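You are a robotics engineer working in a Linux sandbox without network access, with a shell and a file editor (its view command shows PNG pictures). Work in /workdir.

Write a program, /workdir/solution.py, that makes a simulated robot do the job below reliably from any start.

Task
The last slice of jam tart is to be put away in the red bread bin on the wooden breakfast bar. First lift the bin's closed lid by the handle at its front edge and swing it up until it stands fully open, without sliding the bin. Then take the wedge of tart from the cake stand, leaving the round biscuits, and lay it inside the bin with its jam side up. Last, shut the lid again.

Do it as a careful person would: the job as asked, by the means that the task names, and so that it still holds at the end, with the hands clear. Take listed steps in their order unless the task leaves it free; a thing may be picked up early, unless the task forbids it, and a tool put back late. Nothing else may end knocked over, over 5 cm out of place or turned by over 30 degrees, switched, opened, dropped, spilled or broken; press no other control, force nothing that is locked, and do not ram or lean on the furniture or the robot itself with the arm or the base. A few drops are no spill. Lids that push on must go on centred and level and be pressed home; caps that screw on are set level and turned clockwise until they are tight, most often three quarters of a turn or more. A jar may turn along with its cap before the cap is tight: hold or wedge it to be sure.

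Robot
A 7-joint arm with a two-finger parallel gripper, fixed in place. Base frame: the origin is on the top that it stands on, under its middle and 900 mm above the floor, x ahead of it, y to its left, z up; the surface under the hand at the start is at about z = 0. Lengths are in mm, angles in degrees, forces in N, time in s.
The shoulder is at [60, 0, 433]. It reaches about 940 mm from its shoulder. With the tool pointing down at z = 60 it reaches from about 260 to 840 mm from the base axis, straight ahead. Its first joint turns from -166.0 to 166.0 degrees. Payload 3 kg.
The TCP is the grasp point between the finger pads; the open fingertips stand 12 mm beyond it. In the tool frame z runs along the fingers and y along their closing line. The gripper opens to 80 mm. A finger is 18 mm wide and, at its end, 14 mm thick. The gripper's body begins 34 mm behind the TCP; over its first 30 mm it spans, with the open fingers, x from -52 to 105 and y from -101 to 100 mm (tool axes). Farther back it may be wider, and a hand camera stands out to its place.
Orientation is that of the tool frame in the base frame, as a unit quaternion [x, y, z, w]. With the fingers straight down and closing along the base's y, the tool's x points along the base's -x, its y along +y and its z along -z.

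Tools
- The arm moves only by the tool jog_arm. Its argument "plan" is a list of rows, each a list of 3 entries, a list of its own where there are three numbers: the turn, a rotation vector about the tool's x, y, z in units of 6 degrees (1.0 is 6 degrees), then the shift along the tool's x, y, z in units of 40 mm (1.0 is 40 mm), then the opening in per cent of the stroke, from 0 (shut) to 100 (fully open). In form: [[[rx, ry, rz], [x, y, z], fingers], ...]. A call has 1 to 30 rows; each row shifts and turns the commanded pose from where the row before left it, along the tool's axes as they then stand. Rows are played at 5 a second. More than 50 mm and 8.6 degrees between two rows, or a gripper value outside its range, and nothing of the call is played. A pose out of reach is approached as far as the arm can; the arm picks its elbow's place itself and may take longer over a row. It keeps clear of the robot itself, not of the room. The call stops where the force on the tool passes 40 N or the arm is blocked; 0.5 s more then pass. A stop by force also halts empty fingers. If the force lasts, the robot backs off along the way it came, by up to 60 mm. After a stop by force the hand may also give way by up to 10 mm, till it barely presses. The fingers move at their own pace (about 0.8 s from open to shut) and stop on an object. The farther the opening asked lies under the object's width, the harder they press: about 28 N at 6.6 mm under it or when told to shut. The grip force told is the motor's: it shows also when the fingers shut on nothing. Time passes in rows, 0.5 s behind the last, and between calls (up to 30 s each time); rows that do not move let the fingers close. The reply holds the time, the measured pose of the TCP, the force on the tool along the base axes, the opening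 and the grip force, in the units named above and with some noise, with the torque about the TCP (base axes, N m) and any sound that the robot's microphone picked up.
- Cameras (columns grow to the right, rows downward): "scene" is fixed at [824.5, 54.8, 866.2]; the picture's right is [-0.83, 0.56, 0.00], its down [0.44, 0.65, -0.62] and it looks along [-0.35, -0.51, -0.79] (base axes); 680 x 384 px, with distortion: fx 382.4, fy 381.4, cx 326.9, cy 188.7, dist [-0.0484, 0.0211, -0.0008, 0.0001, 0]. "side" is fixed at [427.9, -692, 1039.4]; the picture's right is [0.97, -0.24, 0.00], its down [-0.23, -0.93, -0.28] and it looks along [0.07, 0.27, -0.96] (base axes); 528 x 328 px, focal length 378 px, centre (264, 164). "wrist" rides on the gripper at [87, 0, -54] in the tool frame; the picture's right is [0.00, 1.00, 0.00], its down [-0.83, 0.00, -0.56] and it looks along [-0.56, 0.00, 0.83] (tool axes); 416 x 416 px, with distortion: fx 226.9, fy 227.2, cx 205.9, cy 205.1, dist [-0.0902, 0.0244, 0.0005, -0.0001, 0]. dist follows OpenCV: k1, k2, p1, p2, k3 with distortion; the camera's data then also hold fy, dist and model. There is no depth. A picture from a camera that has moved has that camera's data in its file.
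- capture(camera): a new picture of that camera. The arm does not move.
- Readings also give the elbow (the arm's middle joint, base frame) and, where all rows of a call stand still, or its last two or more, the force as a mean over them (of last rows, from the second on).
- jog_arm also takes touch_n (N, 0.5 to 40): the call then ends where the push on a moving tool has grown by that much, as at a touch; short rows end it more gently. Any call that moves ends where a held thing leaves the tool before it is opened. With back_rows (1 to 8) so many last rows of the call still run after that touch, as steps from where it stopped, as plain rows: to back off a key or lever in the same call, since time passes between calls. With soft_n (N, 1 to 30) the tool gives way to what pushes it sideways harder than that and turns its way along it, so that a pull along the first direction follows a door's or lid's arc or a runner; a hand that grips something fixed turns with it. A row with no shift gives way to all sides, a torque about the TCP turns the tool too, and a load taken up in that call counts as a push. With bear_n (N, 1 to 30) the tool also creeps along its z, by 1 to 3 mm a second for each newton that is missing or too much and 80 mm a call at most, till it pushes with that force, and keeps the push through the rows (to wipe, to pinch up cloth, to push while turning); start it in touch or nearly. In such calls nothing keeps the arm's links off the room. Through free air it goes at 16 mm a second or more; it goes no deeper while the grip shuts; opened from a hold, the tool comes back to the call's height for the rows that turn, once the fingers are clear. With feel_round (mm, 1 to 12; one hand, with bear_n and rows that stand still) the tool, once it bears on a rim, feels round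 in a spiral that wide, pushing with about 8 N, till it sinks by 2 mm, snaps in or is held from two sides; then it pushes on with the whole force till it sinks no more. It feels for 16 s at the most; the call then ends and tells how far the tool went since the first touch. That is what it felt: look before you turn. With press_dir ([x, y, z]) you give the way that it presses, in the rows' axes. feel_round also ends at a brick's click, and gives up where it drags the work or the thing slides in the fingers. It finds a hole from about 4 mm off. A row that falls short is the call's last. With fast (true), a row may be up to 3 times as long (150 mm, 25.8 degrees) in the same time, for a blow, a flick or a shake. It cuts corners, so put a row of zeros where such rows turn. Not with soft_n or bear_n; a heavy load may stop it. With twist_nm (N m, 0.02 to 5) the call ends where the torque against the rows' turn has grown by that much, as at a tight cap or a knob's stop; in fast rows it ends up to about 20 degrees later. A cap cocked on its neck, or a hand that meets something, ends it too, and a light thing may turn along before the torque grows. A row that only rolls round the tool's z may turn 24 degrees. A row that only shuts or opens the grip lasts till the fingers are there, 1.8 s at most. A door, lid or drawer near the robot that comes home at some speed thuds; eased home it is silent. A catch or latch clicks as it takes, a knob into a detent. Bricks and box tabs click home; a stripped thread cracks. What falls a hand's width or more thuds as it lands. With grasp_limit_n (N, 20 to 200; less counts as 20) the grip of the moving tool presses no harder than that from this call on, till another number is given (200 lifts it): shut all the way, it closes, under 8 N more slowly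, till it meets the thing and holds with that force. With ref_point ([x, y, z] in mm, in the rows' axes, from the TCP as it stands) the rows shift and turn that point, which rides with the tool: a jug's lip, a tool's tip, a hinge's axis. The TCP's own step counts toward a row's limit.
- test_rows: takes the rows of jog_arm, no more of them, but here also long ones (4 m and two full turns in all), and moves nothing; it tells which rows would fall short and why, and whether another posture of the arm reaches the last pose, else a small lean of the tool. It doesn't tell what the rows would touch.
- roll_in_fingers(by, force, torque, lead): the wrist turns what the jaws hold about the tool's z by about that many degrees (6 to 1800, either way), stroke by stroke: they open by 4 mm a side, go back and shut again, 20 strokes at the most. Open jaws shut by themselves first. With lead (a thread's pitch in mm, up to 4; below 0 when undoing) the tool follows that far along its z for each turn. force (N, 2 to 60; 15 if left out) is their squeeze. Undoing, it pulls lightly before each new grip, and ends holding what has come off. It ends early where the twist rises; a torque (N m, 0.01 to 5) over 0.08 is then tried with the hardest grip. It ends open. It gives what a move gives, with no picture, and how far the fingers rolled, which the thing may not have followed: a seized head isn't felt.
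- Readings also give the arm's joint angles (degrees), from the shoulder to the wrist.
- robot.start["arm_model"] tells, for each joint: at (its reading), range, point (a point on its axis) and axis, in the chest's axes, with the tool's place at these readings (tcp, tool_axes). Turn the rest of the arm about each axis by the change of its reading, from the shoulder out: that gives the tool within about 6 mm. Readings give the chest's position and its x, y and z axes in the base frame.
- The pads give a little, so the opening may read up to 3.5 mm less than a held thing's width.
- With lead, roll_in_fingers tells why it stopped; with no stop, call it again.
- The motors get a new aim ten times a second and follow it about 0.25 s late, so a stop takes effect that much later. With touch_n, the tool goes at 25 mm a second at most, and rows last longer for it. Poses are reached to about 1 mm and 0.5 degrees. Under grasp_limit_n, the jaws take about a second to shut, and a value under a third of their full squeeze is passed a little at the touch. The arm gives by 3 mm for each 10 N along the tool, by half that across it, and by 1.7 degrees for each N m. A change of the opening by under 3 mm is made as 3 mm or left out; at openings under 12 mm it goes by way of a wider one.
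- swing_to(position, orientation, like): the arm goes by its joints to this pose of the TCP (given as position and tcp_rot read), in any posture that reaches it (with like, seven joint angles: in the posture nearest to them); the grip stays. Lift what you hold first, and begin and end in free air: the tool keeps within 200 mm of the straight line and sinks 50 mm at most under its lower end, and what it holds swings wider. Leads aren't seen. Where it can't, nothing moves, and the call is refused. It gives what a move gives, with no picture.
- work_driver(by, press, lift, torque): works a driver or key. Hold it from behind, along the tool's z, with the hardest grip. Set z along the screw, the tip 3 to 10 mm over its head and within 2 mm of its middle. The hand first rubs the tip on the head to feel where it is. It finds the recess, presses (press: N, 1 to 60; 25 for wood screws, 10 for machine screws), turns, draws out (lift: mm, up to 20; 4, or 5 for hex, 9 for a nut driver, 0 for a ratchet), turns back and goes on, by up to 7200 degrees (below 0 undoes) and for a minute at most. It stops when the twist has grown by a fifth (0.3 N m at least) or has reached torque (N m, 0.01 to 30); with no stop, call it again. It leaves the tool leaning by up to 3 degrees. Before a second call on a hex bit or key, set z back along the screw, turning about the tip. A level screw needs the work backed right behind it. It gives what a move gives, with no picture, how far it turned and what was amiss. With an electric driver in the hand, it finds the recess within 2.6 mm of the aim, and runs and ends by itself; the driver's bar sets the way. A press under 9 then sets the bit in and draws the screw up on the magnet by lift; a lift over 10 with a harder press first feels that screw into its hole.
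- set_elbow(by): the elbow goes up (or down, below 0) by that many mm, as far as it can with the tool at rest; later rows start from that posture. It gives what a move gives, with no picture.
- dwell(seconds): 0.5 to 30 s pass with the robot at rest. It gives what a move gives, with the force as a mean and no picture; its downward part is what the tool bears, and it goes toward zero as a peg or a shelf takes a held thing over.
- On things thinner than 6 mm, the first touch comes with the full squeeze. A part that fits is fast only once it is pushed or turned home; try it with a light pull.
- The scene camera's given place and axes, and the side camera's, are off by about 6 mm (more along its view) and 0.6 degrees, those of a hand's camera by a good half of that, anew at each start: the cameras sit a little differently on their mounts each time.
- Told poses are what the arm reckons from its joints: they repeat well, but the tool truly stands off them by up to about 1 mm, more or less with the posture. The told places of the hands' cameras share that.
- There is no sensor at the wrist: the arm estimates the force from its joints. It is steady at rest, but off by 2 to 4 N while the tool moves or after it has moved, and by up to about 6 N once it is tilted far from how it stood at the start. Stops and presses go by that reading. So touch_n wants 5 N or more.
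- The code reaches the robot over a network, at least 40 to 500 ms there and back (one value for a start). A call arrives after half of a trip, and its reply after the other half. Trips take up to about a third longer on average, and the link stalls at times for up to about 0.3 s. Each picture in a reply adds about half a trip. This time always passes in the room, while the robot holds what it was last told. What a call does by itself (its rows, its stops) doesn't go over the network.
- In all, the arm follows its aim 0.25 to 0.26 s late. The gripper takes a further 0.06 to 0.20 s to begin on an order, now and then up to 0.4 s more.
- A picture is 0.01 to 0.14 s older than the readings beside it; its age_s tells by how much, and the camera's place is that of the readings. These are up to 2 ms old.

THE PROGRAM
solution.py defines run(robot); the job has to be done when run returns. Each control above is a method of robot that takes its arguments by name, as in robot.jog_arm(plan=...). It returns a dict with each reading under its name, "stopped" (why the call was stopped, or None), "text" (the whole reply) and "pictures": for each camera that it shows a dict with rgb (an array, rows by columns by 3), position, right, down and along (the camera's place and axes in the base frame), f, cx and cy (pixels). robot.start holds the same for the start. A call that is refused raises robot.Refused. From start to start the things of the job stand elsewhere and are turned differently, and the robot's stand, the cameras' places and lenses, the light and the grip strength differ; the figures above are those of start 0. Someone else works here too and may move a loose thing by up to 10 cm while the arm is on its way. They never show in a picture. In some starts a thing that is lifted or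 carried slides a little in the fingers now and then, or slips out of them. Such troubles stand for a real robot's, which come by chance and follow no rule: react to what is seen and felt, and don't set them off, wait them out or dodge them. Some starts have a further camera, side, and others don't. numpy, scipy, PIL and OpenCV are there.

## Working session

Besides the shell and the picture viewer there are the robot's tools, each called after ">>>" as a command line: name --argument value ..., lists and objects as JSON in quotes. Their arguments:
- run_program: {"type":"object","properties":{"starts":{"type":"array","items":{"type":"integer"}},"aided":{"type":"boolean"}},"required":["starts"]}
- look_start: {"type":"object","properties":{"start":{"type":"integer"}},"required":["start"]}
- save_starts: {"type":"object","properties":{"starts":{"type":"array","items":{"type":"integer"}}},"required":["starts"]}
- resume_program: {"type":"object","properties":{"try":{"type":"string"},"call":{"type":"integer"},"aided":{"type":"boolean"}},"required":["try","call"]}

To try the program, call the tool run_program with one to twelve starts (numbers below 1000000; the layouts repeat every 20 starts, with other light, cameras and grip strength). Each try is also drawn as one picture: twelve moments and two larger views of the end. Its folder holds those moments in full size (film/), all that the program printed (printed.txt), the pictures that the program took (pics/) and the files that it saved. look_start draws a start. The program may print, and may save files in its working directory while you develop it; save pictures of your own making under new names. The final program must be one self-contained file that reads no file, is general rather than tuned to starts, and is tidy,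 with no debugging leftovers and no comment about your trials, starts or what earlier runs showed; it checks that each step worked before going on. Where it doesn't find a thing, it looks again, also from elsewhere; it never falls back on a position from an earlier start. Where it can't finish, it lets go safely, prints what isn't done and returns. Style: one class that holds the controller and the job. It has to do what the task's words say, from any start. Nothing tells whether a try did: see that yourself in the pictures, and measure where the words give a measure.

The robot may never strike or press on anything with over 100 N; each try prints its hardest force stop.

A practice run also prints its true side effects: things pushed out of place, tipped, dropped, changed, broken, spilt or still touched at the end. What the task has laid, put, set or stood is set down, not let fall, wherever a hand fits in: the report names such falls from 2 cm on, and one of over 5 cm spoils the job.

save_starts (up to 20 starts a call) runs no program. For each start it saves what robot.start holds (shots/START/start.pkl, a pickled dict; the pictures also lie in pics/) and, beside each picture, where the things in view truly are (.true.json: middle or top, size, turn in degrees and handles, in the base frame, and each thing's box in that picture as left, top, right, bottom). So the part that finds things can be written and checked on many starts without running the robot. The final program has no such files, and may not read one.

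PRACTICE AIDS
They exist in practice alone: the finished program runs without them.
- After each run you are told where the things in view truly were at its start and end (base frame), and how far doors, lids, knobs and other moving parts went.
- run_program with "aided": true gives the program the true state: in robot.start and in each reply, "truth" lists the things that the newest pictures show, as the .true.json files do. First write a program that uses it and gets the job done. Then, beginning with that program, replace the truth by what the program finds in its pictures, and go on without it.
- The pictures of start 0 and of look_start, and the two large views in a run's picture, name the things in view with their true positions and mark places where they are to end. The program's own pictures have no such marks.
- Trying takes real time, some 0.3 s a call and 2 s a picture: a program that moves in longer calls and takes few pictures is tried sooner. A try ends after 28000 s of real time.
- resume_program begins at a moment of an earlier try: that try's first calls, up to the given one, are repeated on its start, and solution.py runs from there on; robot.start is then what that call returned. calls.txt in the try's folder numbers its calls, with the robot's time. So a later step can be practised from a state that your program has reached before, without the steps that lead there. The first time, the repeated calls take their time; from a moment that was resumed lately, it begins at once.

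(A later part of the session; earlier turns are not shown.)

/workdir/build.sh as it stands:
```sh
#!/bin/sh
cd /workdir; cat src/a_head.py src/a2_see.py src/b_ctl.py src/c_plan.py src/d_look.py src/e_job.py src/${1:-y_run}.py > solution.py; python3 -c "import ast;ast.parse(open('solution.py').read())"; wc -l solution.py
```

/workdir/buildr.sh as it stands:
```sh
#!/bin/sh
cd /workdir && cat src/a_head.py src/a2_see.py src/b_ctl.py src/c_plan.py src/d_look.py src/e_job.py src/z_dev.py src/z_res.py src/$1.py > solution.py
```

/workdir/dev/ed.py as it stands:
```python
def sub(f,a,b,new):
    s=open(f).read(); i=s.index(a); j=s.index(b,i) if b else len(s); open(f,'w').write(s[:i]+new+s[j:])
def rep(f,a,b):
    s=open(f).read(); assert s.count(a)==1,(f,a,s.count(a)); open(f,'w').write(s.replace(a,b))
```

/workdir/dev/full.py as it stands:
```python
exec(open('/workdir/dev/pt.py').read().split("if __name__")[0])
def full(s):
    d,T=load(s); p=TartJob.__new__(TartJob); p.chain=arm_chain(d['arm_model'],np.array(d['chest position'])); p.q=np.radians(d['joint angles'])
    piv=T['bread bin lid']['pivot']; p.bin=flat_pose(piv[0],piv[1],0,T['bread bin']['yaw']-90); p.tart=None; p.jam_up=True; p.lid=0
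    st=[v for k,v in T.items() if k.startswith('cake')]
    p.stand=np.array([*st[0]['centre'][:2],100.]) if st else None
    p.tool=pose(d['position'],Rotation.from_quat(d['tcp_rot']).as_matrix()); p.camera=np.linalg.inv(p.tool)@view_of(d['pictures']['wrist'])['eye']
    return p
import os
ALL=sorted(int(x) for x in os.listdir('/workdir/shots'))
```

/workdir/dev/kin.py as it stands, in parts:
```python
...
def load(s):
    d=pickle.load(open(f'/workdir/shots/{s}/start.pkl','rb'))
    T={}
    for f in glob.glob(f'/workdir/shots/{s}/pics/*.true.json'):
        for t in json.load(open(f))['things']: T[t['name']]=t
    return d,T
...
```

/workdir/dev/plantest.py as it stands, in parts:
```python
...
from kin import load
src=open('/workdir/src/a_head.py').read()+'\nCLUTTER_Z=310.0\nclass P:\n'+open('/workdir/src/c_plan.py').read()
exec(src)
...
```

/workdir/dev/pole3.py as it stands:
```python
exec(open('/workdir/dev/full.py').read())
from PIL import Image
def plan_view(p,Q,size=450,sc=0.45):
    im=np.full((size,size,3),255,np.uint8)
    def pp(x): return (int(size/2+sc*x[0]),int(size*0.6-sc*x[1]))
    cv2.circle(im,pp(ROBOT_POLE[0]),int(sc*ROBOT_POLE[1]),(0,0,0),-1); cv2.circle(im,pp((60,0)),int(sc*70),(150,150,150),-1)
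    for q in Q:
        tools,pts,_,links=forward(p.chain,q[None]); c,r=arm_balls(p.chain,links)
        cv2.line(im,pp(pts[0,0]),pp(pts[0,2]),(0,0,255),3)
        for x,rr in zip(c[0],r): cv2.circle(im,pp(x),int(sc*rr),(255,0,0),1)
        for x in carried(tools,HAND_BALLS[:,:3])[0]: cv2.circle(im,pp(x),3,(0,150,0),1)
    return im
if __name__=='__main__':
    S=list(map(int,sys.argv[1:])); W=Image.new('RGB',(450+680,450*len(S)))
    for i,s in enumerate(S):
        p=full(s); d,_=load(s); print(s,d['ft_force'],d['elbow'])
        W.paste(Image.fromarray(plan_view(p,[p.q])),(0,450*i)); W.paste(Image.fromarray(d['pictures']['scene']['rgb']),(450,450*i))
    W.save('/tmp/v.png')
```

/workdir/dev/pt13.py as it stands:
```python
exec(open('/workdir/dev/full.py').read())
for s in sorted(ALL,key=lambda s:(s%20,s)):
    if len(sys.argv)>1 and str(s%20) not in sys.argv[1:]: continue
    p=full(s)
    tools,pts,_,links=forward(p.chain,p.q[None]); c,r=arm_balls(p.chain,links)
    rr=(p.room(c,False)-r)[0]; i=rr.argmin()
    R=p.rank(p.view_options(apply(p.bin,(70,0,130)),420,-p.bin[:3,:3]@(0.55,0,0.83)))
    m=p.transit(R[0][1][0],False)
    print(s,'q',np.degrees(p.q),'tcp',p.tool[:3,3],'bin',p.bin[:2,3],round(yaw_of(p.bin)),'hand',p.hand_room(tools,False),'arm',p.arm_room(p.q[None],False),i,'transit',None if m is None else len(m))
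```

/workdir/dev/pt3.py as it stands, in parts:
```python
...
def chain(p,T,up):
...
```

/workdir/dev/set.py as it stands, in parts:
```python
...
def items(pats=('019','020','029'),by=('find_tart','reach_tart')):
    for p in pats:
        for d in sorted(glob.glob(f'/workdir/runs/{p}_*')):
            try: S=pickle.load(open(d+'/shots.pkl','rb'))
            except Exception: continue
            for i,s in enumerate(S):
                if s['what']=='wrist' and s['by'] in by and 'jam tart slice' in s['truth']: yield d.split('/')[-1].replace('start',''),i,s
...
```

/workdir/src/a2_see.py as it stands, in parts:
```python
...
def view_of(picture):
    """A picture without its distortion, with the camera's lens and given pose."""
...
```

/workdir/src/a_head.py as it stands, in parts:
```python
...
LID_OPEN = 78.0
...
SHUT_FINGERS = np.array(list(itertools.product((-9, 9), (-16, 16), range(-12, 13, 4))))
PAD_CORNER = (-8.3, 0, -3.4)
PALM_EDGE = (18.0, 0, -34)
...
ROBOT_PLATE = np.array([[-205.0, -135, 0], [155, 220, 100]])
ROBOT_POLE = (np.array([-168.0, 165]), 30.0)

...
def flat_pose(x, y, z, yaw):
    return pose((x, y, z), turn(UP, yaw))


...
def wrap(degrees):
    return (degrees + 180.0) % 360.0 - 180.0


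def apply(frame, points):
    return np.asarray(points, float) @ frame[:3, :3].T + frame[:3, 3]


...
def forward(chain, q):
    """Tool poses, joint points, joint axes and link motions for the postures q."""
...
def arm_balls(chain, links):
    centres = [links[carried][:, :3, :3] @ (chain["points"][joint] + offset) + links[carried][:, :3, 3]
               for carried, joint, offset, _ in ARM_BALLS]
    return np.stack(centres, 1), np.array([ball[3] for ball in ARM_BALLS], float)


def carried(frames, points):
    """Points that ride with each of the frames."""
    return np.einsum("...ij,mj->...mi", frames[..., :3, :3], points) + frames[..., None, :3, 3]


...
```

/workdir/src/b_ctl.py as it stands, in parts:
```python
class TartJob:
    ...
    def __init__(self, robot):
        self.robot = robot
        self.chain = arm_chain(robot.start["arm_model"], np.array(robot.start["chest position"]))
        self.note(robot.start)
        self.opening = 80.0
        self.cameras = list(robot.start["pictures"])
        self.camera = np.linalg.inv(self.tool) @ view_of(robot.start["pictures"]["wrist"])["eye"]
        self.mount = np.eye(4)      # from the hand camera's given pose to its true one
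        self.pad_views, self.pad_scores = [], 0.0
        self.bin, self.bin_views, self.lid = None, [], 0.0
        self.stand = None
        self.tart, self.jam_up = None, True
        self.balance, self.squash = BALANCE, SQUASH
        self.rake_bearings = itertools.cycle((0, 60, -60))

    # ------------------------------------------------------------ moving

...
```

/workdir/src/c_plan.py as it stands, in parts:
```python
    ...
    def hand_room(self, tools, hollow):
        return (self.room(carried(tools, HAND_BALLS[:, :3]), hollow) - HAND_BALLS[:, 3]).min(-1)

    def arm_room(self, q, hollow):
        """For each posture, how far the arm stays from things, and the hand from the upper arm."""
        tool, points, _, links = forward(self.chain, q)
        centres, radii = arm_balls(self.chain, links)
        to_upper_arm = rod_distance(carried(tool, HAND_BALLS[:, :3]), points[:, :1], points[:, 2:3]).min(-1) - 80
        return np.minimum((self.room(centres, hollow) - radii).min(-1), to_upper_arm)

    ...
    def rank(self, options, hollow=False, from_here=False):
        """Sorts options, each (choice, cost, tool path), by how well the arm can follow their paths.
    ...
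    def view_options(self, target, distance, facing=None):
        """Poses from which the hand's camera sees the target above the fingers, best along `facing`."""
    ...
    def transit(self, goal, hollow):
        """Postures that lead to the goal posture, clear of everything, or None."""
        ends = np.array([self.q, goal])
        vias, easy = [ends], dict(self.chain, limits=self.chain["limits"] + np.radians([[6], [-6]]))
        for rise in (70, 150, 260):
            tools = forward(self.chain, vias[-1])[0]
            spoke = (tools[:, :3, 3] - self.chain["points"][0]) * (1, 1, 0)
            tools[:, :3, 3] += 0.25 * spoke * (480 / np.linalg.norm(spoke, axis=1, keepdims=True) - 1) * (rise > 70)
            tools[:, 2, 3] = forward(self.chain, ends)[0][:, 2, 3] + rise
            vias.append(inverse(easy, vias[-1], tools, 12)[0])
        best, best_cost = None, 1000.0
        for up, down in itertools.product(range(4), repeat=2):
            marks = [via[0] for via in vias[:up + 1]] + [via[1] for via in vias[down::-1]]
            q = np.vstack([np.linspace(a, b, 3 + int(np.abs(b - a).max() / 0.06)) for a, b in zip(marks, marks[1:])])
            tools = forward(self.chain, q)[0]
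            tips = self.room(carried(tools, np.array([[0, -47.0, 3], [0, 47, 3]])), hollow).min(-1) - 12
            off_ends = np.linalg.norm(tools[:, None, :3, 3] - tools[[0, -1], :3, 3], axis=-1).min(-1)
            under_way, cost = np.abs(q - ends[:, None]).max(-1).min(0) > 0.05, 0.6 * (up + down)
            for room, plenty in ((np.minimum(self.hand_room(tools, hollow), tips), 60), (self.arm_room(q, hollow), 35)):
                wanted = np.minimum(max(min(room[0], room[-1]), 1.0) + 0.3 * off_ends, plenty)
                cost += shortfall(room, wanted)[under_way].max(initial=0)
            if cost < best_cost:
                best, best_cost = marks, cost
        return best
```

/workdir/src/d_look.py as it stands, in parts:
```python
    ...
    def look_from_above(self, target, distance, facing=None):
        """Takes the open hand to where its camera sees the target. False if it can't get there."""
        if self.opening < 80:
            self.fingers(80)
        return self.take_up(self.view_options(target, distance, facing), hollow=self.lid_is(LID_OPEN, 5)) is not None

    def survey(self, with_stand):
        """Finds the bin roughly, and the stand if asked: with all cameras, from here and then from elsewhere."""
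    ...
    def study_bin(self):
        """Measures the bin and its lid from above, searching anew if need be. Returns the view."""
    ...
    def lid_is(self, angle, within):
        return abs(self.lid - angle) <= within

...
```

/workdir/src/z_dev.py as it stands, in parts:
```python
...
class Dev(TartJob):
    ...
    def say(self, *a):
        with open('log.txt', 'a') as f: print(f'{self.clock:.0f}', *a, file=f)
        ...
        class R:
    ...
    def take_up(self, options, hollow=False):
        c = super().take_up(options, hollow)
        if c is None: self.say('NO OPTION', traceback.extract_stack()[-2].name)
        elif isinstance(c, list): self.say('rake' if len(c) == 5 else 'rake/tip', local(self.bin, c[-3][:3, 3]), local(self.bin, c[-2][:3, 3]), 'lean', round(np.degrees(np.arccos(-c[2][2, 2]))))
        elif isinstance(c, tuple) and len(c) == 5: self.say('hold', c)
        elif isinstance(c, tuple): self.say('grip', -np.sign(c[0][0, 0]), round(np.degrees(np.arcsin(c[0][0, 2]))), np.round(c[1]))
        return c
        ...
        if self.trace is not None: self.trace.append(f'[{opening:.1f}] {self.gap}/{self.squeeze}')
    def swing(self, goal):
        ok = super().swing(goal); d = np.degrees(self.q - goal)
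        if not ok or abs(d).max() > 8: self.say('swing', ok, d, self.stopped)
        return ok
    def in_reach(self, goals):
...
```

```bash
cd /workdir; cat > /tmp/e.py <<'E'
import sys; sys.path.insert(0,'/workdir/dev')
from ed import *
rep('src/a_head.py','ROBOT_POLE = (np.array([-168.0, 165]), 30.0)','''ROBOT_POLE = (np.array([-160.0, 180]), 26.0)
# Joint ranges within which the arm is folded close to its column.
FOLDED = np.radians([[-150, -90, -45, 110, -45, -10, -110], [150, 10, 45, 155, 45, 80, 110]])''')
rep('src/a_head.py','PAD_CORNER = (-8.3','OPEN_TIPS = np.array([[0, -47.0, 3], [0, 47, 3]])\nPAD_CORNER = (-8.3')
rep('src/c_plan.py','''            tips = self.room(carried(tools, np.array([[0, -47.0, 3], [0, 47, 3]])), hollow).min(-1) - 12
''','')
rep('src/c_plan.py','''((np.minimum(self.hand_room(tools, hollow), tips), 60), (self''','''((self.open_hand_room(tools, hollow), 60), (self''')
rep('src/c_plan.py','''    def arm_room(self''','''    def open_hand_room(self, tools, hollow):
        return np.minimum(self.hand_room(tools, hollow), self.room(carried(tools, OPEN_TIPS), hollow).min(-1) - 12)

    def arm_room(self''')
open('src/c_plan.py','a').write('''
    def clear_share(self, starts, aims, hollow):
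        """The share of each straight move by the joints that can be made without losing room that is scarce."""
        q = np.linspace(starts, aims, 41).reshape(-1, 7)
        room = np.minimum(self.open_hand_room(forward(self.chain, q)[0], hollow), self.arm_room(q, hollow))
        return np.cumprod(np.diff(np.minimum(room, 35).reshape(41, -1), axis=0) >= 0, axis=0).mean(axis=0)

    def detour(self, goal, hollow):
        """Postures that lead to the goal where no plain way does, as when the arm lies round the robot's pole,
        or None. Ways are grown from both ends toward folded postures, and the shortest pair that meets is taken."""
        def length(way):
            return np.linalg.norm(np.diff(way, axis=0) * JOINT_SWEEP, axis=1).sum()

        out, back, joined = [[self.q]], [[goal]], []
        for _ in range(60):
            aims, reached = self.chance.uniform(*FOLDED, (40, 7)), []
            for ways in (out, back):
                ends = np.array([way[-1] for way in ways])
                nearest = np.linalg.norm((aims[:, None] - ends) * JOINT_SWEEP, axis=-1).argmin(axis=1)
                shares = self.clear_share(ends[nearest], aims, hollow)
                grown = [ways[i] + [ends[i] + share * (aim - ends[i])] for i, share, aim in zip(nearest, shares, aims)]
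                ways += itertools.compress(grown, shares > 0)
                reached.append([way if share == 1 else None for way, share in zip(grown, shares)])
            joined += [first + second[-2::-1] for first, second in zip(*reached) if first and second]
            if len(joined) >= 10:
                break
        return min(joined, key=length, default=None)
''')
rep('src/a_head.py','# Joint ranges within','JOINT_SWEEP = np.array([1, 1, 1, 0.8, 0.5, 0.5, 0.2])       # how far each joint moves the hand, against the first\n# Joint ranges within')
rep('src/b_ctl.py','''        self.rake_bearings = itertools.cycle((0, 60, -60))
''','''        self.rake_bearings = itertools.cycle((0, 60, -60))
        self.chance = np.random.default_rng(0)
''')
E
python3 /tmp/e.py; cd dev; python3 pt13.py 2 10; cat > pt14.py <<'E'
exec(open('/workdir/dev/pole3.py').read().split("if __name__==")[0])
W=Image.new('RGB',(1500,900),'white')
for k,s in enumerate((242,1042,1122)):
    p=full(s); R=p.rank(p.view_options(apply(p.bin,(70,0,130)),420,-p.bin[:3,:3]@(0.55,0,0.83)))
    for seed in range(6):
        p.chance=np.random.default_rng(seed); t=time.time(); m=p.detour(R[0][1][0],False)
        print(s,seed,round(time.time()-t,1),m and (len(m),round(np.linalg.norm(np.diff(m,axis=0)*JOINT_SWEEP,axis=1).sum(),1)))
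        if m and not seed: print(np.c_[np.degrees(m),forward(p.chain,np.array(m))[0][:,:3,3]])
E
python3 pt14.py
```

```text
2 q [ 65. -25.  35. 134.  15.  68.  92.] tcp [-51. 428. 470.] bin [ 82. 854.] -87 hand [142.] arm [-1.] 4 transit 2
242 q [ 66. -40.  48. 136.  30.  75.  98.] tcp [-168.  346.  475.] bin [ 82. 854.] -87 hand [39.] arm [-1.] 7 transit None
1002 q [ 49.  -8.  54. 133.   8.  52.  97.] tcp [-53. 482. 375.] bin [ 82. 854.] -87 hand [190.] arm [36.] 2 transit 2
1022 q [ 78. -11.  33. 122.   6.  67. 108.] tcp [-136.  466.  473.] bin [ 82. 854.] -87 hand [157.] arm [-5.] 4 transit 2
1042 q [ 61. -36.  56. 136.  31.  69. 100.] tcp [-191.  364.  442.] bin [ 82. 854.] -87 hand [56.] arm [-5.] 4 transit None
1062 q [ 89. -19. -32. 129. -11.  67.  62.] tcp [340. 373. 472.] bin [ 82. 854.] -87 hand [196.] arm [8.] 2 transit 2
1082 q [ 77. -24.  28. 148.  13.  54.  95.] tcp [-47. 394. 385.] bin [ 82. 854.] -87 hand [115.] arm [0.] 5 transit 2
1102 q [ 67. -18.   2. 138.   1.  60.  68.] tcp [222. 413. 432.] bin [ 82. 854.] -87 hand [180.] arm [15.] 2 transit 2
1122 q [ 47. -46.  57. 132.  38.  80.  86.] tcp [-146.  384.  475.] bin [ 82. 854.] -87 hand [76.] arm [-14.] 4 transit None
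1142 q [ 92. -16.  17. 146.   6.  50. 105.] tcp [-83. 405. 366.] bin [ 82. 854.] -87 hand [107.] arm [0.] 5 transit 2
1162 q [  29.   67.  112.  138.  -58.   87. -189.] tcp [-189.  346.  400.] bin [ 82. 854.] -87 hand [38.] arm [8.] 6 transit 2
1182 q [ 61. -17.  40. 136.  13.  57.  93.] tcp [-43. 452. 408.] bin [ 82. 854.] -87 hand [167.] arm [19.] 4 transit 2
10 q [ 58. -13.  49. 125.  11.  64. 102.] tcp [-111.  472.  449.] bin [388. 793.] -133 hand [165.] arm [-3.] 4 transit 2
1010 q [ 51. -16.  45. 125.  12.  68.  90.] tcp [-19. 485. 473.] bin [388. 793.] -133 hand [198.] arm [10.] 2 transit 2
1030 q [ 64. -14.   2. 141.   0.  52.  65.] tcp [245. 408. 383.] bin [389. 793.] -133 hand [228.] arm [29.] 2 transit 2
1050 q [ 58. -22.   1. 139.   0.  63.  59.] tcp [276. 364. 450.] bin [389. 793.] -133 hand [226.] arm [12.] 2 transit 2
1070 q [ 64. -21.  26. 146.  12.  54.  82.] tcp [ 52. 416. 383.] bin [389. 793.] -133 hand [107.] arm [33.] 2 transit 2
1090 q [ 70. -35.   1. 148.   1.  67.  71.] tcp [174. 341. 455.] bin [389. 793.] -133 hand [162.] arm [24.] 2 transit 2
1110 q [ 50. -32.   2. 144.   1.  68.  51.] tcp [292. 298. 468.] bin [389. 793.] -133 hand [197.] arm [16.] 2 transit 2
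1130 q [ 41.  -9.  62. 129.  10.  56.  97.] tcp [-64. 494. 397.] bin [389. 793.] -133 hand [120.] arm [31.] 2 transit 2
1150 q [ 66. -23.   2. 143.   1.  60.  68.] tcp [213. 385. 427.] bin [389. 793.] -133 hand [205.] arm [18.] 2 transit 2
1170 q [ 46. -13.  61. 130.  13.  58. 100.] tcp [-109.  472.  405.] bin [389. 793.] -133 hand [129.] arm [-2.] 4 transit 2
1190 q [ 40. -14.  63. 119.  13.  68.  98.] tcp [-102.  498.  472.] bin [389. 793.] -133 hand [193.] arm [10.] 4 transit 2
242 0 7.0 None
242 1 7.0 None
242 2 6.5 None
242 3 6.7 None
242 4 6.5 None
242 5 6.5 None
1042 0 6.5 None
1042 1 6.2 None
1042 2 6.4 None
1042 3 6.3 None
1042 4 7.0 None
1042 5 7.6 None
1122 0 6.9 None
1122 1 6.7 None
1122 2 6.8 None
1122 3 6.8 None
1122 4 6.7 None
1122 5 6.6 None
```

```bash
cd /workdir/dev; cat > pt15.py <<'E'
exec(open('/workdir/dev/pole3.py').read().split("if __name__==")[0])
rng=np.random.default_rng(0)
for s in (242,1042,1122):
    p=full(s)
    A=rng.uniform(*FOLDED,(600,7)); sh=p.clear_share(np.tile(p.q,(600,1)),A,False); print(s,(sh>0).sum(),np.sort(sh)[-8:]*100)
    D=rng.normal(size=(600,7))*0.3; sh=p.clear_share(np.tile(p.q,(600,1)),p.q+D,False); print((sh>0).sum(),(sh==1).sum()); print(np.degrees(D[sh==1][:10]))
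    room=np.minimum(p.open_hand_room(forward(p.chain,A)[0],False),p.arm_room(A,False)); print('free',(room>35).mean())
# postures that can swing past the pole
A=rng.uniform(*p.chain['limits'],(20000,7)); ok=np.ones(len(A),bool)
for q1 in range(-180,180,10):
    B=A[ok].copy(); B[:,0]=np.radians(q1)
    tool,pts,_,links=forward(p.chain,B); c,r=arm_balls(p.chain,links)
    w=pts[:,4]-pts[:,0]; e=pts[:,3]-pts[:,0]; f=pts[:,4]-pts[:,3]
    rel=np.abs(wrap(np.degrees(np.arctan2(f[:,1],f[:,0]))-141))<80
    room=np.minimum(p.open_hand_room(tool,False),p.arm_room(B,False))
    ok[np.flatnonzero(ok)[rel&(room<35)]]=False
print(ok.sum()); print(np.degrees(A[ok][:40]))
E
python3 pt15.py
```

```text
242 0 [0. 0. 0. 0. 0. 0. 0. 0.]
121 14
[[-13. -10.   8.  -5.  -4.  -5.  -0.]
 [ -4.  14.  53. -43.  -5.  -1.   1.]
 [  9.  10.   2.  -6. -40. -10.  -4.]
 [ -5.   1.  23.   6.  16. -18. -17.]
 [ -3.   4.  15.   3.   4. -24. -11.]
 [ 17.  18.   3. -11.  21.  -7. -23.]
 [-22.   8.  36. -22.   6.  -6.  21.]
 [ 13.  22.  19.  -4.  10. -20. -28.]
 [-23. -16.  21. -25.   2.  18.   4.]
 [  2.   6.  11.   4.  -5. -16.  25.]]
free 0.10666666666666667
1042 109 [20. 20. 20. 20. 22. 25. 28. 40.]
277 55
[[  3.   1.   1.  -9.   1.  24.  26.]
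 [ 10.  -2.   1. -11.  13.  15.  19.]
 [ -4.  -6.  10. -11. -22. -37. -16.]
 [ -6. -16.   9.  -6.  43.  24. -13.]
 [  9. -20.  12. -17.  12. -14.  -2.]
 [-16. -20.  22. -16.   4. -28.   5.]
 [ -0. -18.  13.  -6. -22. -21.   4.]
 [  8. -14.  18.  -4.   7. -11.  20.]
 [  7.  -7.  16. -17.   2.   9.  -4.]
 [ 15.   3.  13.  -7.  15.   5.  17.]]
free 0.10833333333333334
1122 122 [20. 22. 22. 28. 30. 30. 32. 32.]
332 77
[[  7.   2.  12.  -0.   5.  -9. -13.]
 [  6.  12.   4. -16.  10. -19.  30.]
 [  3.  -4.  31. -21.   5.  18.  -8.]
 [ 12.   9.  24. -10.  20.  -5. -27.]
 [-14. -14.  -1. -10.  53.   3.   8.]
 [ -3.   6.  20.   2.  30.  14.  20.]
 [ -2.  -3.  15.  12. -20.   9.  -0.]
 [-33. -26.  13. -18.  25.  28.  20.]
 [  6.  16.  10. -14.  19.   4.  18.]
 [-28. -32.  16.  -7.   5.  16. -14.]]
free 0.12833333333333333
1
[[ -73.  -99.    7.  162.  -52.  133. -175.]]
```

```bash
cd /workdir; cat > /tmp/e.py <<'E'
import sys; sys.path.insert(0,'/workdir/dev')
from ed import *
rep('src/a_head.py','[[-150, -90, -45, 110, -45, -10, -110], [150, 10, 45, 155, 45, 80, 110]]','[[40, -92, -20, 148, -25, 35, -60], [160, -65, 20, 166, 25, 75, 60]]')
rep('src/c_plan.py','''            aims, reached = self.chance.uniform(*FOLDED, (40, 7)), []
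''','''            folded = self.chance.uniform(*FOLDED, (40, 7))
            near = self.chance.normal(self.chance.choice([self.q, goal], 40), 0.6)
            aims, reached = np.clip(folded + self.chance.random((40, 1)) * (near - folded), *easy), []
''')
rep('src/c_plan.py','''        out, back, joined =''','''        easy = self.chain["limits"] + np.radians([[6], [-6]])
        out, back, joined =''')
E
python3 /tmp/e.py; cd dev; python3 pt14.py; cat > pt15.py <<'E'
exec(open('/workdir/dev/pole3.py').read().split("if __name__==")[0])
p=full(242)
for q2 in (-92,-85,-75,-65):
  for q4 in (150,155,160,165):
    out=[]
    for q6 in (20,35,50,65,80):
        Q=np.radians([[q1,q2,0,q4,0,q6,0] for q1 in range(40,165,5)])
        out.append((p.open_hand_room(forward(p.chain,Q)[0],False).min(),p.arm_room(Q,False).min()))
    print(q2,q4,np.array(out).ravel())
E
python3 pt15.py
```

```text
242 0 7.1 None
242 1 7.5 None
242 2 7.5 None
242 3 8.5 None
242 4 7.7 None
242 5 7.8 None
1042 0 7.9 None
1042 1 8.0 None
1042 2 8.0 None
1042 3 8.0 None
1042 4 8.1 None
1042 5 7.9 None
1122 0 7.9 None
1122 1 8.1 None
1122 2 7.9 None
1122 3 7.9 None
1122 4 7.9 None
1122 5 7.8 None
-92 150 [-81. -57. -46. -44.  -7. -48.  24. -45.  57. -36.]
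-92 155 [-45. -25.  -8. -21.  28. -22.  36. -17.  58.  -6.]
-92 160 [-5.  9. 11.  6.  9.  7. 22. 13. 47. 26.]
-92 165 [ 3. 38. -9. 35. -6. 37. 11. 46. 35. 61.]
-85 150 [-67. -50. -31. -49.   5. -49.  19. -43.  43. -32.]
-85 155 [-27. -18.  -9. -21.  -9. -20.   6. -12.  31.   1.]
-85 160 [-17.  11. -27.   8. -22.  12.  -2.  22.  20.  37.]
-85 165 [-36.  41. -35.  40. -31.  38.  -7.  38.  14.  46.]
-75 150 [-37. -41. -25. -43. -30. -40. -25. -30.  -4. -15.]
-75 155 [-26. -11. -31. -12. -35.  -6. -30.   6. -10.  22.]
-75 160 [-32.  20. -39.   8. -38.   2. -35.   5. -12.  15.]
-75 165 [-40.   7. -35.  -4. -37.  -6. -37.  -1. -11.  12.]
-65 150 [-37. -27. -32. -25. -34. -30. -31. -28. -39. -17.]
-65 155 [-32. -25. -31. -36. -31. -39. -32. -33. -40. -21.]
-65 160 [-33. -35. -33. -43. -31. -44. -32. -36. -36. -20.]
-65 165 [-30. -42. -33. -47. -32. -45. -37. -34. -27. -18.]
```

```bash
cd /workdir/dev; cat > room.py <<'E'
exec(open('/workdir/dev/full.py').read())
def things(l):
    T={}
    for s in ALL:
        if s%20==l: T.update(load(s)[1])
    return T
TT={l:things(l) for l in range(20)}
ref={k:np.array(v['centre']) for k,v in TT[2].items() if not k.startswith(('bread','jam','cake','bisc')) and 'centre' in v}
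print({k:v for k,v in ref.items() if 'key' not in k})
FR={}
for l,T in TT.items():
    ks=[k for k in T if k in ref]
    A=np.array([T[k]['centre'][:2] for k in ks]); B=np.array([ref[k][:2] for k in ks])
    if len(ks)<2: print(l,'few',ks); continue
    a=(A-A.mean(0))@(1,1j); b=(B-B.mean(0))@(1,1j); yaw=np.degrees(np.angle((b*a.conj()).sum()))
    F=flat_pose(0,0,0,yaw); F[:2,3]=B.mean(0)-F[:2,:2]@A.mean(0); FR[l]=F
    print(l,len(ks),'res',np.abs(apply(F,np.c_[A,0*A[:,0]])[:,:2]-B).max().round(),'shoulder',apply(F,(60,0,0))[:2],round(yaw),'bin',apply(F,T['bread bin']['centre'])[:2])
E
python3 room.py; python3 - <<'E'
import sys; sys.path.insert(0,'/workdir/dev')
from kin import load
import os,numpy as np
from PIL import Image
out=[]
for s in sorted(int(x) for x in os.listdir('/workdir/shots')):
    d,_=load(s)
    for c in ('scene','side'):
        if c in d['pictures']:
            v=d['pictures'][c]; out.append((v['along'][2],s,c,v))
out.sort(key=lambda o:-o[0]); W=Image.new('RGB',(1600,1000))
import cv2
for i,(a,s,c,v) in enumerate(out[:9]):
    im=cv2.resize(v['rgb'],(528,328)); cv2.putText(im,f'{s} {c}',(5,320),0,0.6,(255,255,0)); W.paste(Image.fromarray(im),(530*(i%3),330*(i//3)))
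W.save('/tmp/v.png')
E
```

```text
{'nutcracker lever': array([-287.,  239.,  180.]), 'walnut': array([  9., 232.,  21.]), 'nut dish': array([  1., 232.,  14.]), 'grater presser': array([438., 174., 196.]), 'grater crank': array([422., 182., 121.]), 'calculator': array([272., 351.,   7.]), 'lever nutcracker': array([-251.,  228.,   39.])}
0 12 res 1.0 shoulder [154.  37.] 122 bin [149. 827.]
1 4 res 23.0 shoulder [32. 39.] 42 bin [ 10. 793.]
2 18 res 0.0 shoulder [60. -0.] 0 bin [ 85. 810.]
3 10 res 20.0 shoulder [70. 57.] 34 bin [-15. 803.]
4 11 res 1.0 shoulder [103.  42.] 37 bin [ 25. 814.]
5 13 res 1.0 shoulder [31. 54.] 41 bin [-170.  804.]
6 few []
7 12 res 1.0 shoulder [98. 45.] 39 bin [-90. 827.]
8 3 res 9.0 shoulder [61. 23.] 52 bin [-95. 728.]
9 13 res 1.0 shoulder [66. 36.] 39 bin [-92. 771.]
10 5 res 30.0 shoulder [102.  30.] 36 bin [-98. 823.]
11 few []
12 12 res 1.0 shoulder [167.  15.] 131 bin [ 66. 861.]
13 12 res 1.0 shoulder [-223.  539.] 84 bin [108. 788.]
14 9 res 1.0 shoulder [97. 55.] 35 bin [153. 794.]
15 2 res 0.0 shoulder [99. 60.] 40 bin [-41. 811.]
16 12 res 1.0 shoulder [-216.  535.] 85 bin [165. 822.]
17 few ['nutcracker lever']
18 few []
19 11 res 17.0 shoulder [-253.  536.] 83 bin [ 99. 778.]
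```

View /tmp/v.png

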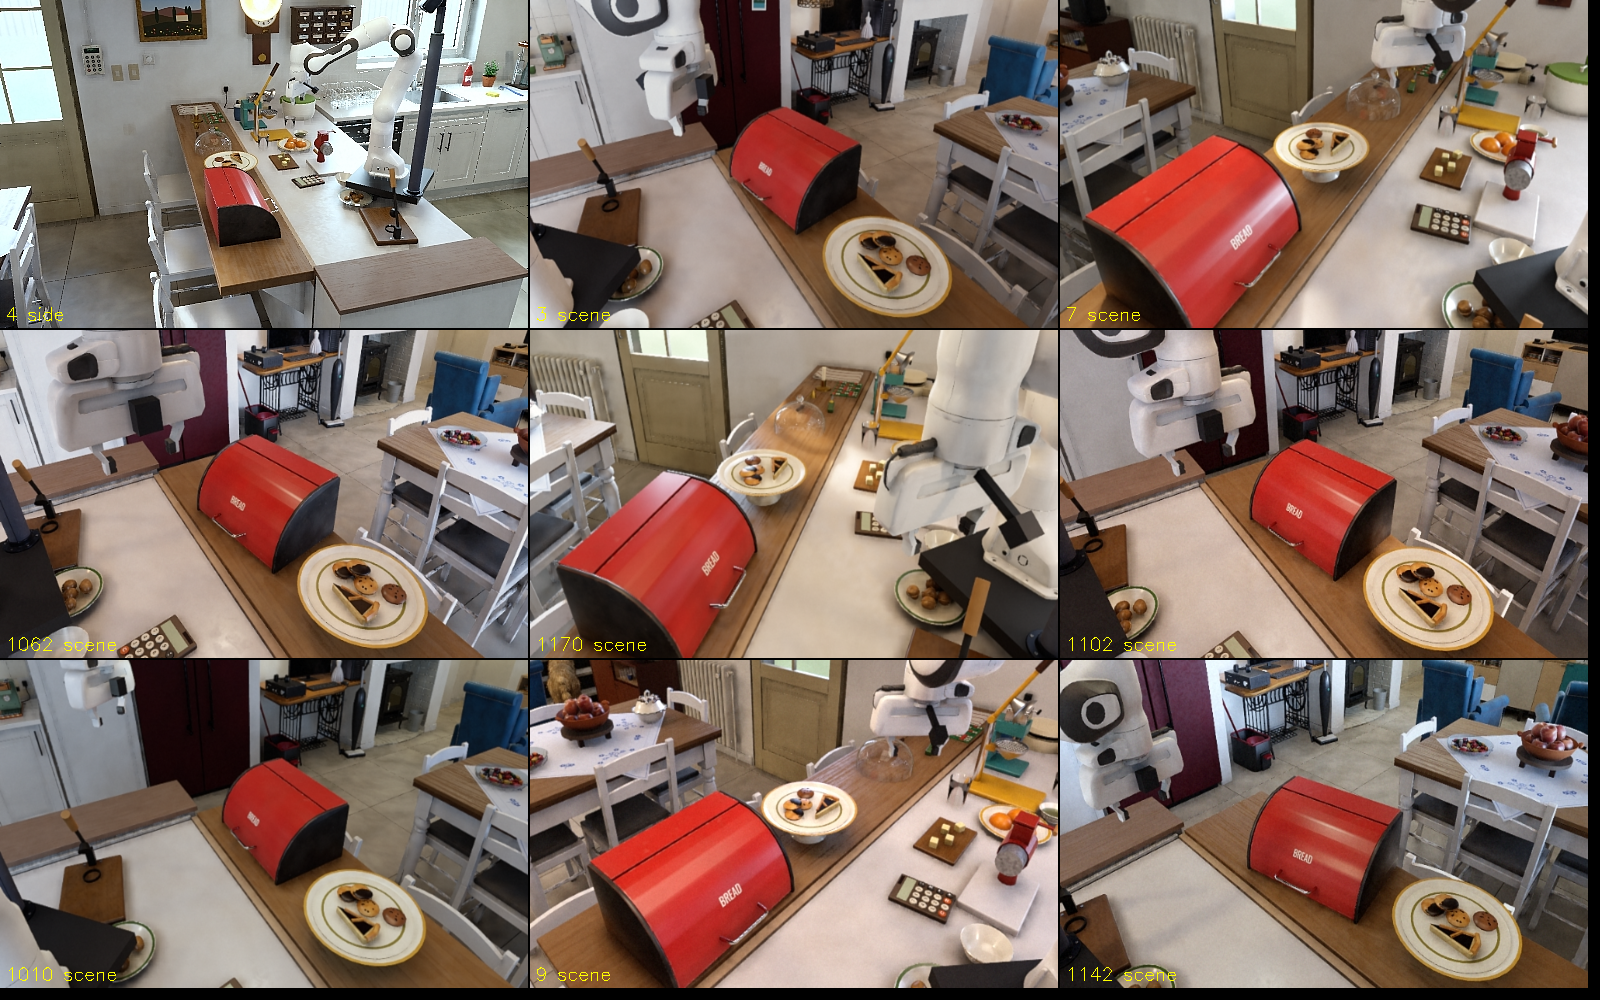

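```bash
cd /workdir/dev; cat >> room.py <<'E'
rays=[]
for s,px in ((4,(261,27)),(5,(132,28))):
    v=view_of(load(s)[0]['pictures']['side']); e=apply(FR[s],v['eye'][:3,3]); K=v['lens']
    d=FR[s][:3,:3]@v['eye'][:3,:3]@np.array([(px[0]-K[0,2])/K[0,0],(px[1]-K[1,2])/K[1,1],1]); d/=np.linalg.norm(d); rays.append((e,d)); print(e,d*100)
    for z in (800,850,900,950): print('  ',e+d*(z-e[2])/d[2])
t=np.linalg.lstsq(np.c_[rays[0][1],-rays[1][1]],rays[1][0]-rays[0][0],rcond=None)[0]; print([r[0]+r[1]*k for r,k in zip(rays,t)])
E
python3 room.py | tail -11
```

```text
[-1626.  1362.  1088.] [ 92. -37. -14.]
   [241. 620. 800.]
   [-83. 749. 850.]
   [-407.  877.  900.]
   [-730. 1006.  950.]
[-906.    6. 1443.] [ 55.  68. -48.]
   [-170.  918.  800.]
   [-227.  847.  850.]
   [-285.  776.  900.]
   [-342.  705.  950.]
[array([-252.,  816.,  876.]), array([-253.,  815.,  873.])]
```

```bash
cd /workdir/dev; cat > pt15.py <<'E'
exec(open('/workdir/dev/pole3.py').read().split("if __name__==")[0])
p=full(242); rng=np.random.default_rng(1)
easy=p.chain['limits']+np.radians([[6],[-6]])
def val(A):
    Q=np.repeat(A[:,None],19,1); Q[:,:,0]=np.radians(np.arange(51,232,10)); Q=Q.reshape(-1,7)
    return np.minimum(p.open_hand_room(forward(p.chain,Q)[0],False),p.arm_room(Q,False)).reshape(len(A),-1).min(1)
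for trial in range(8):
    A=rng.uniform(*easy,(1500,7)); A[:,1]=-np.abs(A[:,1]); A[:,3]=np.radians(rng.uniform(130,168,1500)); A[:,2]*=0.5
    for it in range(12):
        v=val(A); B=A[np.argsort(-v)[:12]]; A=np.clip(np.vstack([B,np.repeat(B,15,0)+rng.normal(size=(180,7))*0.25*0.8**it]),*easy)
    print(round(v.max()),np.degrees(B[0]))
E
python3 pt15.py
```

```text
174 [120. -51. 121.  81.  92. -15. -84.]
171 [ 67. -59.  94.  88. -51.  37.  73.]
172 [-49. -54. 109.  87.  66.  -7.   3.]
171 [  50.  -58.  -97.   82. -135.  103.   45.]
171 [158. -59. -95. 101.  10. -19.  58.]
171 [  93.  -62.  -83.  103. -151.  109.   70.]
171 [-144.  -60.   90.   92.  -36.   -2.   72.]
171 [-110.  -61.  -87.  100.  106.   30.  -29.]
```

```bash
cd /workdir/dev; sed -i 's/^def val/easy[:,2]=np.radians([-5,5]); easy[0,3]=np.radians(120)\ndef val/' pt15.py; python3 pt15.py
```

```text
86 [ 96. -88.   5. 159. -55. 134.  34.]
77 [ 19. -93.   5. 158. -39. 134. -90.]
85 [-54. -90.   5. 159. -55. 134.  31.]
86 [-38. -88.   5. 159. -55. 134.  34.]
86 [-85. -89.   5. 159. -55. 134.  33.]
66 [  4. -93.  -5. 168.  71. 134. -10.]
86 [-150.  -88.    5.  159.  -54.  134.   34.]
76 [ 12. -83.   3. 156. -42. 134.  47.]
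```

```bash
cd /workdir; cat > /tmp/e.py <<'E'
import sys; sys.path.insert(0,'/workdir/dev')
from ed import *
rep('src/a_head.py','[[40, -92, -20, 148, -25, 35, -60], [160, -65, 20, 166, 25, 75, 60]]','[[60, -92, -20, 150, -70, 90, -60], [158, -70, 50, 166, 30, 134, 90]]')
E
python3 /tmp/e.py; cd dev; python3 pt14.py
```

```text
242 0 1.2 (14, np.float64(6.5))
[[  66.  -40.   48.  136.   30.   75.   98. -168.  346.  475.]
 [  66.  -37.   50.  136.   29.   71.   88. -181.  357.  467.]
 [  67.  -37.   62.  135.   25.   73.   91. -236.  305.  421.]
 [  90.  -43.   57.  122.    7.   67.    4. -380.  212.  588.]
 [ 103.  -48.   58.  148.   27.   93.   95. -215.   66.  378.]
 [ 102.  -51.   54.  148.   28.   95.   95. -208.   81.  399.]
 [ 129.  -72.   49.  145.    4.  125.   76.  -86.  -34.  512.]
 [ 138.  -84.   20.  159.  -16.  116.   25.   11.   80.  535.]
 [ 115.  -80.    1.  160.  -44.  117.   38.  165.  134.  560.]
 [ 100.  -74.   11.  162.  -56.  102.    0.  177.  176.  602.]
 [  81.  -54.   10.  164.  -31.  102.    9.  182.  152.  453.]
 [  79.  -48.   21.  155.  -54.   86.   62.  174.  286.  559.]
 [  60.   -5.   21.  149.  -59.   54.   27.  225.  392.  301.]
 [  55.   10.   34.  110.   -7.   47.    2.   85.  641.  446.]]
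242 1 1.8 (16, np.float64(7.1))
242 2 2.6 (18, np.float64(8.4))
242 3 1.5 (14, np.float64(7.3))
242 4 1.8 (11, np.float64(7.7))
242 5 2.4 (21, np.float64(8.5))
1042 0 1.5 (17, np.float64(7.7))
[[  61.  -36.   56.  136.   31.   69.  100. -191.  363.  441.]
 [  71.  -31.   49.  137.   12.   74.   74. -146.  341.  437.]
 [  74.  -32.   46.  138.   11.   76.   68. -143.  327.  441.]
 [  75.  -30.   45.  132.   13.   83.   75. -163.  322.  468.]
 [  82.  -27.   44.  127.   -2.   88.   41. -163.  322.  504.]
 [  83.  -27.   44.  127.   -2.   87.   39. -165.  324.  500.]
 [ 110.  -19.   67.  129.   -5.   30.    2. -528.   24.  491.]
 [ 108.  -43.   79.  146.    9.   32.   46. -426.   23.  376.]
 [ 134.  -81.   36.  151.   27.   95.  -40. -187.  -32.  521.]
 [ 126.  -83.   20.  152.   -5.  105.   -4.  -46.   87.  573.]
 [ 104.  -77.   -3.  153.  -34.  131.  -49.  175.   66.  561.]
 [ 102.  -75.    1.  163.  -48.  103.    2.  188.  171.  548.]
 [ 100.  -74.   11.  162.  -56.  102.    0.  177.  176.  602.]
 [  80.  -53.   11.  164.  -30.  101.    7.  179.  152.  449.]
 [  79.  -48.   21.  155.  -54.   86.   62.  174.  286.  559.]
 [  60.   -5.   21.  149.  -59.   54.   27.  225.  391.  300.]
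 [  55.   10.   34.  110.   -7.   47.    2.   84.  641.  446.]]
1042 1 1.7 (17, np.float64(7.4))
1042 2 1.6 (12, np.float64(6.7))
1042 3 1.9 (21, np.float64(8.0))
1042 4 1.0 (11, np.float64(7.2))
1042 5 2.0 (15, np.float64(7.2))
1122 0 1.3 (12, np.float64(6.4))
[[  47.  -46.   57.  132.   38.   80.   86. -146.  384.  475.]
 [  59.  -41.   57.  131.   33.   73.   51. -212.  366.  485.]
 [  59.  -40.   57.  130.   34.   73.   54. -220.  366.  487.]
 [  66.  -49.   72.  137.   60.   55.   87. -357.  293.  414.]
 [  92.  -60.   64.  129.   12.  100.   94. -268.   94.  494.]
 [ 120.  -74.   54.  143.    8.  128.   70. -101.  -41.  503.]
 [ 107.  -90.   33.  153.   16.  106.   46. -101.   64.  528.]
 [ 100.  -84.   30.  150.   -4.  102.  -10.  -38.  123.  577.]
 [  95.  -85.    9.  157.  -27.   94.  -25.  115.  169.  592.]
 [  54.  -67.    7.  150.  -36.   90.   50.  268.  127.  612.]
 [  42.  -15.   55.  141.  -19.   47.   39.   55.  466.  365.]
 [  31.   16.   61.  110.  -18.   48.   10.   85.  641.  446.]]
1122 1 1.4 (16, np.float64(8.3))
1122 2 1.7 (13, np.float64(7.6))
1122 3 2.3 (16, np.float64(8.2))
1122 4 2.8 (28, np.float64(8.5))
1122 5 2.8 (19, np.float64(8.8))
```

```bash
cd /workdir; cat > /tmp/e.py <<'E'
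import sys; sys.path.insert(0,'/workdir/dev')
from ed import *
sub('src/c_plan.py','    def detour(self',None,'''    def detour(self, goal, hollow):
        """Postures that lead to the goal where no plain way does, as when the arm lies round the robot's pole,
        or None. Ways are grown from both ends, at random and toward folded postures, until two of them meet."""
        out, back = [[self.q]], [[goal]]
        for _ in range(60):
            folded = self.chance.uniform(*FOLDED, (40, 7))
            near = self.chance.normal(self.chance.choice([self.q, goal], 40), 0.6)
            aims = np.clip(folded + self.chance.random((40, 1)) * (near - folded), *self.chain["limits"] + JOINT_PLAY)
            pairs = zip(self.grow(out, aims, hollow), self.grow(back, aims, hollow))
            joined = [first + second[-2::-1] for first, second in pairs if first and second]
            if joined:
                return min((self.straighten(way, hollow) for way in joined), key=len)
        return None

    def grow(self, ways, aims, hollow):
        """Branches the nearest of the ways toward each aim. Returns for each aim the way that got there, or None."""
        ends = np.array([way[-1] for way in ways])
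        nearest = np.linalg.norm((aims[:, None] - ends) * JOINT_SWEEP, axis=-1).argmin(axis=1)
        shares = self.clear_share(ends[nearest], aims, hollow)
        grown = [ways[i] + [ends[i] + share * (aim - ends[i])] for i, share, aim in zip(nearest, shares, aims)]
        ways.extend(itertools.compress(grown, shares > 0))
        return [way if share == 1 else None for way, share in zip(grown, shares)]

    def straighten(self, way, hollow):
        """The way without the postures that can be passed by."""
        if len(way) < 3:
            return way
        direct = np.flatnonzero(self.clear_share(way[0], np.array(way[1:]), hollow) == 1)
        return way[:1] + self.straighten(way[1 + direct.max(initial=0):], hollow)
''')
rep('src/c_plan.py','self.chain["limits"] + np.radians([[6], [-6]]))','self.chain["limits"] + JOINT_PLAY)')
rep('src/a_head.py','JOINT_SWEEP = ','JOINT_PLAY = np.radians([[6], [-6]])        # kept from the joints\' stops in passing\nJOINT_SWEEP = ')
rep('src/b_ctl.py','''    def swing(self, goal):
        """Goes by the joints to a posture. False if there is no clear way or the arm didn't get there."""
        marks = self.transit(goal, hollow=self.lid > LID_OPEN - 5)
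''','''    def swing(self, goal, winding=False):
        """Goes by the joints to a posture. False if there is no clear way or the arm didn't get there."""
        marks = (self.detour if winding else self.transit)(goal, hollow=self.lid > LID_OPEN - 5)
''')
rep('src/d_look.py','''        return self.take_up(self.view_options(target, distance, facing), hollow=self.lid_is(LID_OPEN, 5)) is not None
''','''        options, hollow = self.view_options(target, distance, facing), self.lid_is(LID_OPEN, 5)
        if self.take_up(options, hollow) is not None:
            return True
        goals = [postures[0] for _, postures in self.rank(options, hollow)[:4]]
        return any(not self.stopped and self.swing(goal, winding=True) for goal in goals)
''')
rep('src/z_dev.py','''    def swing(self, goal):
        ok = super().swing(goal); d = np.degrees(self.q - goal)
        if not ok or abs(d).max() > 8: self.say('swing', ok, d, self.stopped)''','''    def detour(self, goal, hollow):
        m = super().detour(goal, hollow); self.say('detour', m and np.degrees(m).round().tolist()); return m
    def swing(self, goal, winding=False):
        real = self.robot
        class R:
            Refused = real.Refused
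            def swing_to(s, **k):
                try: r = real.swing_to(**k)
                except real.Refused as e: self.say('refused', np.round(k['like']), str(e)[:200]); raise
                if winding: self.say(' off', np.array(r['joint angles']) - k['like'], r['ft_force'])
                return r
        self.robot = R()
        try: ok = super().swing(goal, winding)
        finally: self.robot = real
        d = np.degrees(self.q - goal)
        if not ok or abs(d).max() > 8: self.say('swing', ok, d, self.stopped)''')
E
python3 /tmp/e.py; cd dev; python3 pt14.py; cd ..; cat > src/r10.py <<'E'
def run(robot):
    job = Dev.__new__(Dev); job.__init__(robot)
    job.survey(with_stand=True); job.study_bin()
    print(job.tool[:3,3], np.degrees(job.q))
E
./buildr.sh r10
```

```text
242 0 1.1 (10, np.float64(5.9))
[[  66.  -40.   48.  136.   30.   75.   98. -168.  346.  475.]
 [  66.  -37.   50.  136.   29.   71.   88. -181.  357.  467.]
 [  67.  -37.   62.  135.   25.   73.   91. -236.  305.  421.]
 [  90.  -43.   57.  122.    7.   67.    4. -380.  212.  588.]
 [ 142.  -76.   32.  155.   19.   85.   21. -195.   -1.  516.]
 [ 138.  -84.   20.  159.  -16.  116.   25.   11.   80.  535.]
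 [ 115.  -80.    1.  160.  -44.  117.   38.  165.  134.  560.]
 [  81.  -54.   10.  164.  -31.  102.    9.  182.  152.  453.]
 [  60.   -5.   21.  149.  -59.   54.   27.  225.  392.  301.]
 [  55.   10.   34.  110.   -7.   47.    2.   85.  641.  446.]]
242 1 1.1 (10, np.float64(6.6))
242 2 1.9 (10, np.float64(7.6))
242 3 1.4 (11, np.float64(7.1))
242 4 1.1 (7, np.float64(7.0))
242 5 2.2 (10, np.float64(7.4))
1042 0 1.3 (11, np.float64(6.8))
[[  61.  -36.   56.  136.   31.   69.  100. -191.  363.  441.]
 [  71.  -31.   49.  137.   12.   74.   74. -146.  341.  437.]
 [  82.  -27.   44.  127.   -2.   88.   41. -163.  322.  504.]
 [ 110.  -19.   67.  129.   -5.   30.    2. -528.   24.  491.]
 [ 140.  -74.   35.  155.   20.   82.   22. -208.    1.  509.]
 [ 139.  -84.   21.  159.  -15.  115.   25.    4.   76.  534.]
 [ 114.  -80.    3.  160.  -43.  116.   39.  159.  137.  564.]
 [  80.  -53.   11.  164.  -30.  101.    7.  179.  152.  449.]
 [  79.  -48.   21.  155.  -54.   86.   62.  174.  286.  559.]
 [  60.   -5.   21.  149.  -59.   54.   27.  225.  391.  300.]
 [  55.   10.   34.  110.   -7.   47.    2.   84.  641.  446.]]
1042 1 1.3 (9, np.float64(6.8))
1042 2 0.8 (9, np.float64(6.7))
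1042 3 1.6 (9, np.float64(6.8))
1042 4 0.7 (7, np.float64(6.3))
1042 5 1.7 (8, np.float64(6.8))
1122 0 1.1 (8, np.float64(6.3))
[[  47.  -46.   57.  132.   38.   80.   86. -146.  384.  475.]
 [  55.  -49.   71.  120.  -14.   59.   11. -275.  406.  583.]
 [  91.  -82.   79.  141.    5.   79.   52. -264.  142.  456.]
 [ 118.  -76.   36.  146.   16.  115.    2. -123.   10.  526.]
 [  95.  -85.    9.  157.  -27.   94.  -25.  115.  169.  592.]
 [  54.  -67.    7.  150.  -36.   90.   50.  268.  127.  612.]
 [  42.  -15.   55.  141.  -19.   47.   39.   55.  466.  365.]
 [  31.   16.   61.  110.  -18.   48.   10.   85.  641.  446.]]
1122 1 1.2 (7, np.float64(7.2))
1122 2 1.3 (7, np.float64(6.4))
1122 3 1.4 (9, np.float64(7.8))
1122 4 2.1 (12, np.float64(7.5))
1122 5 1.9 (9, np.float64(7.1))
```

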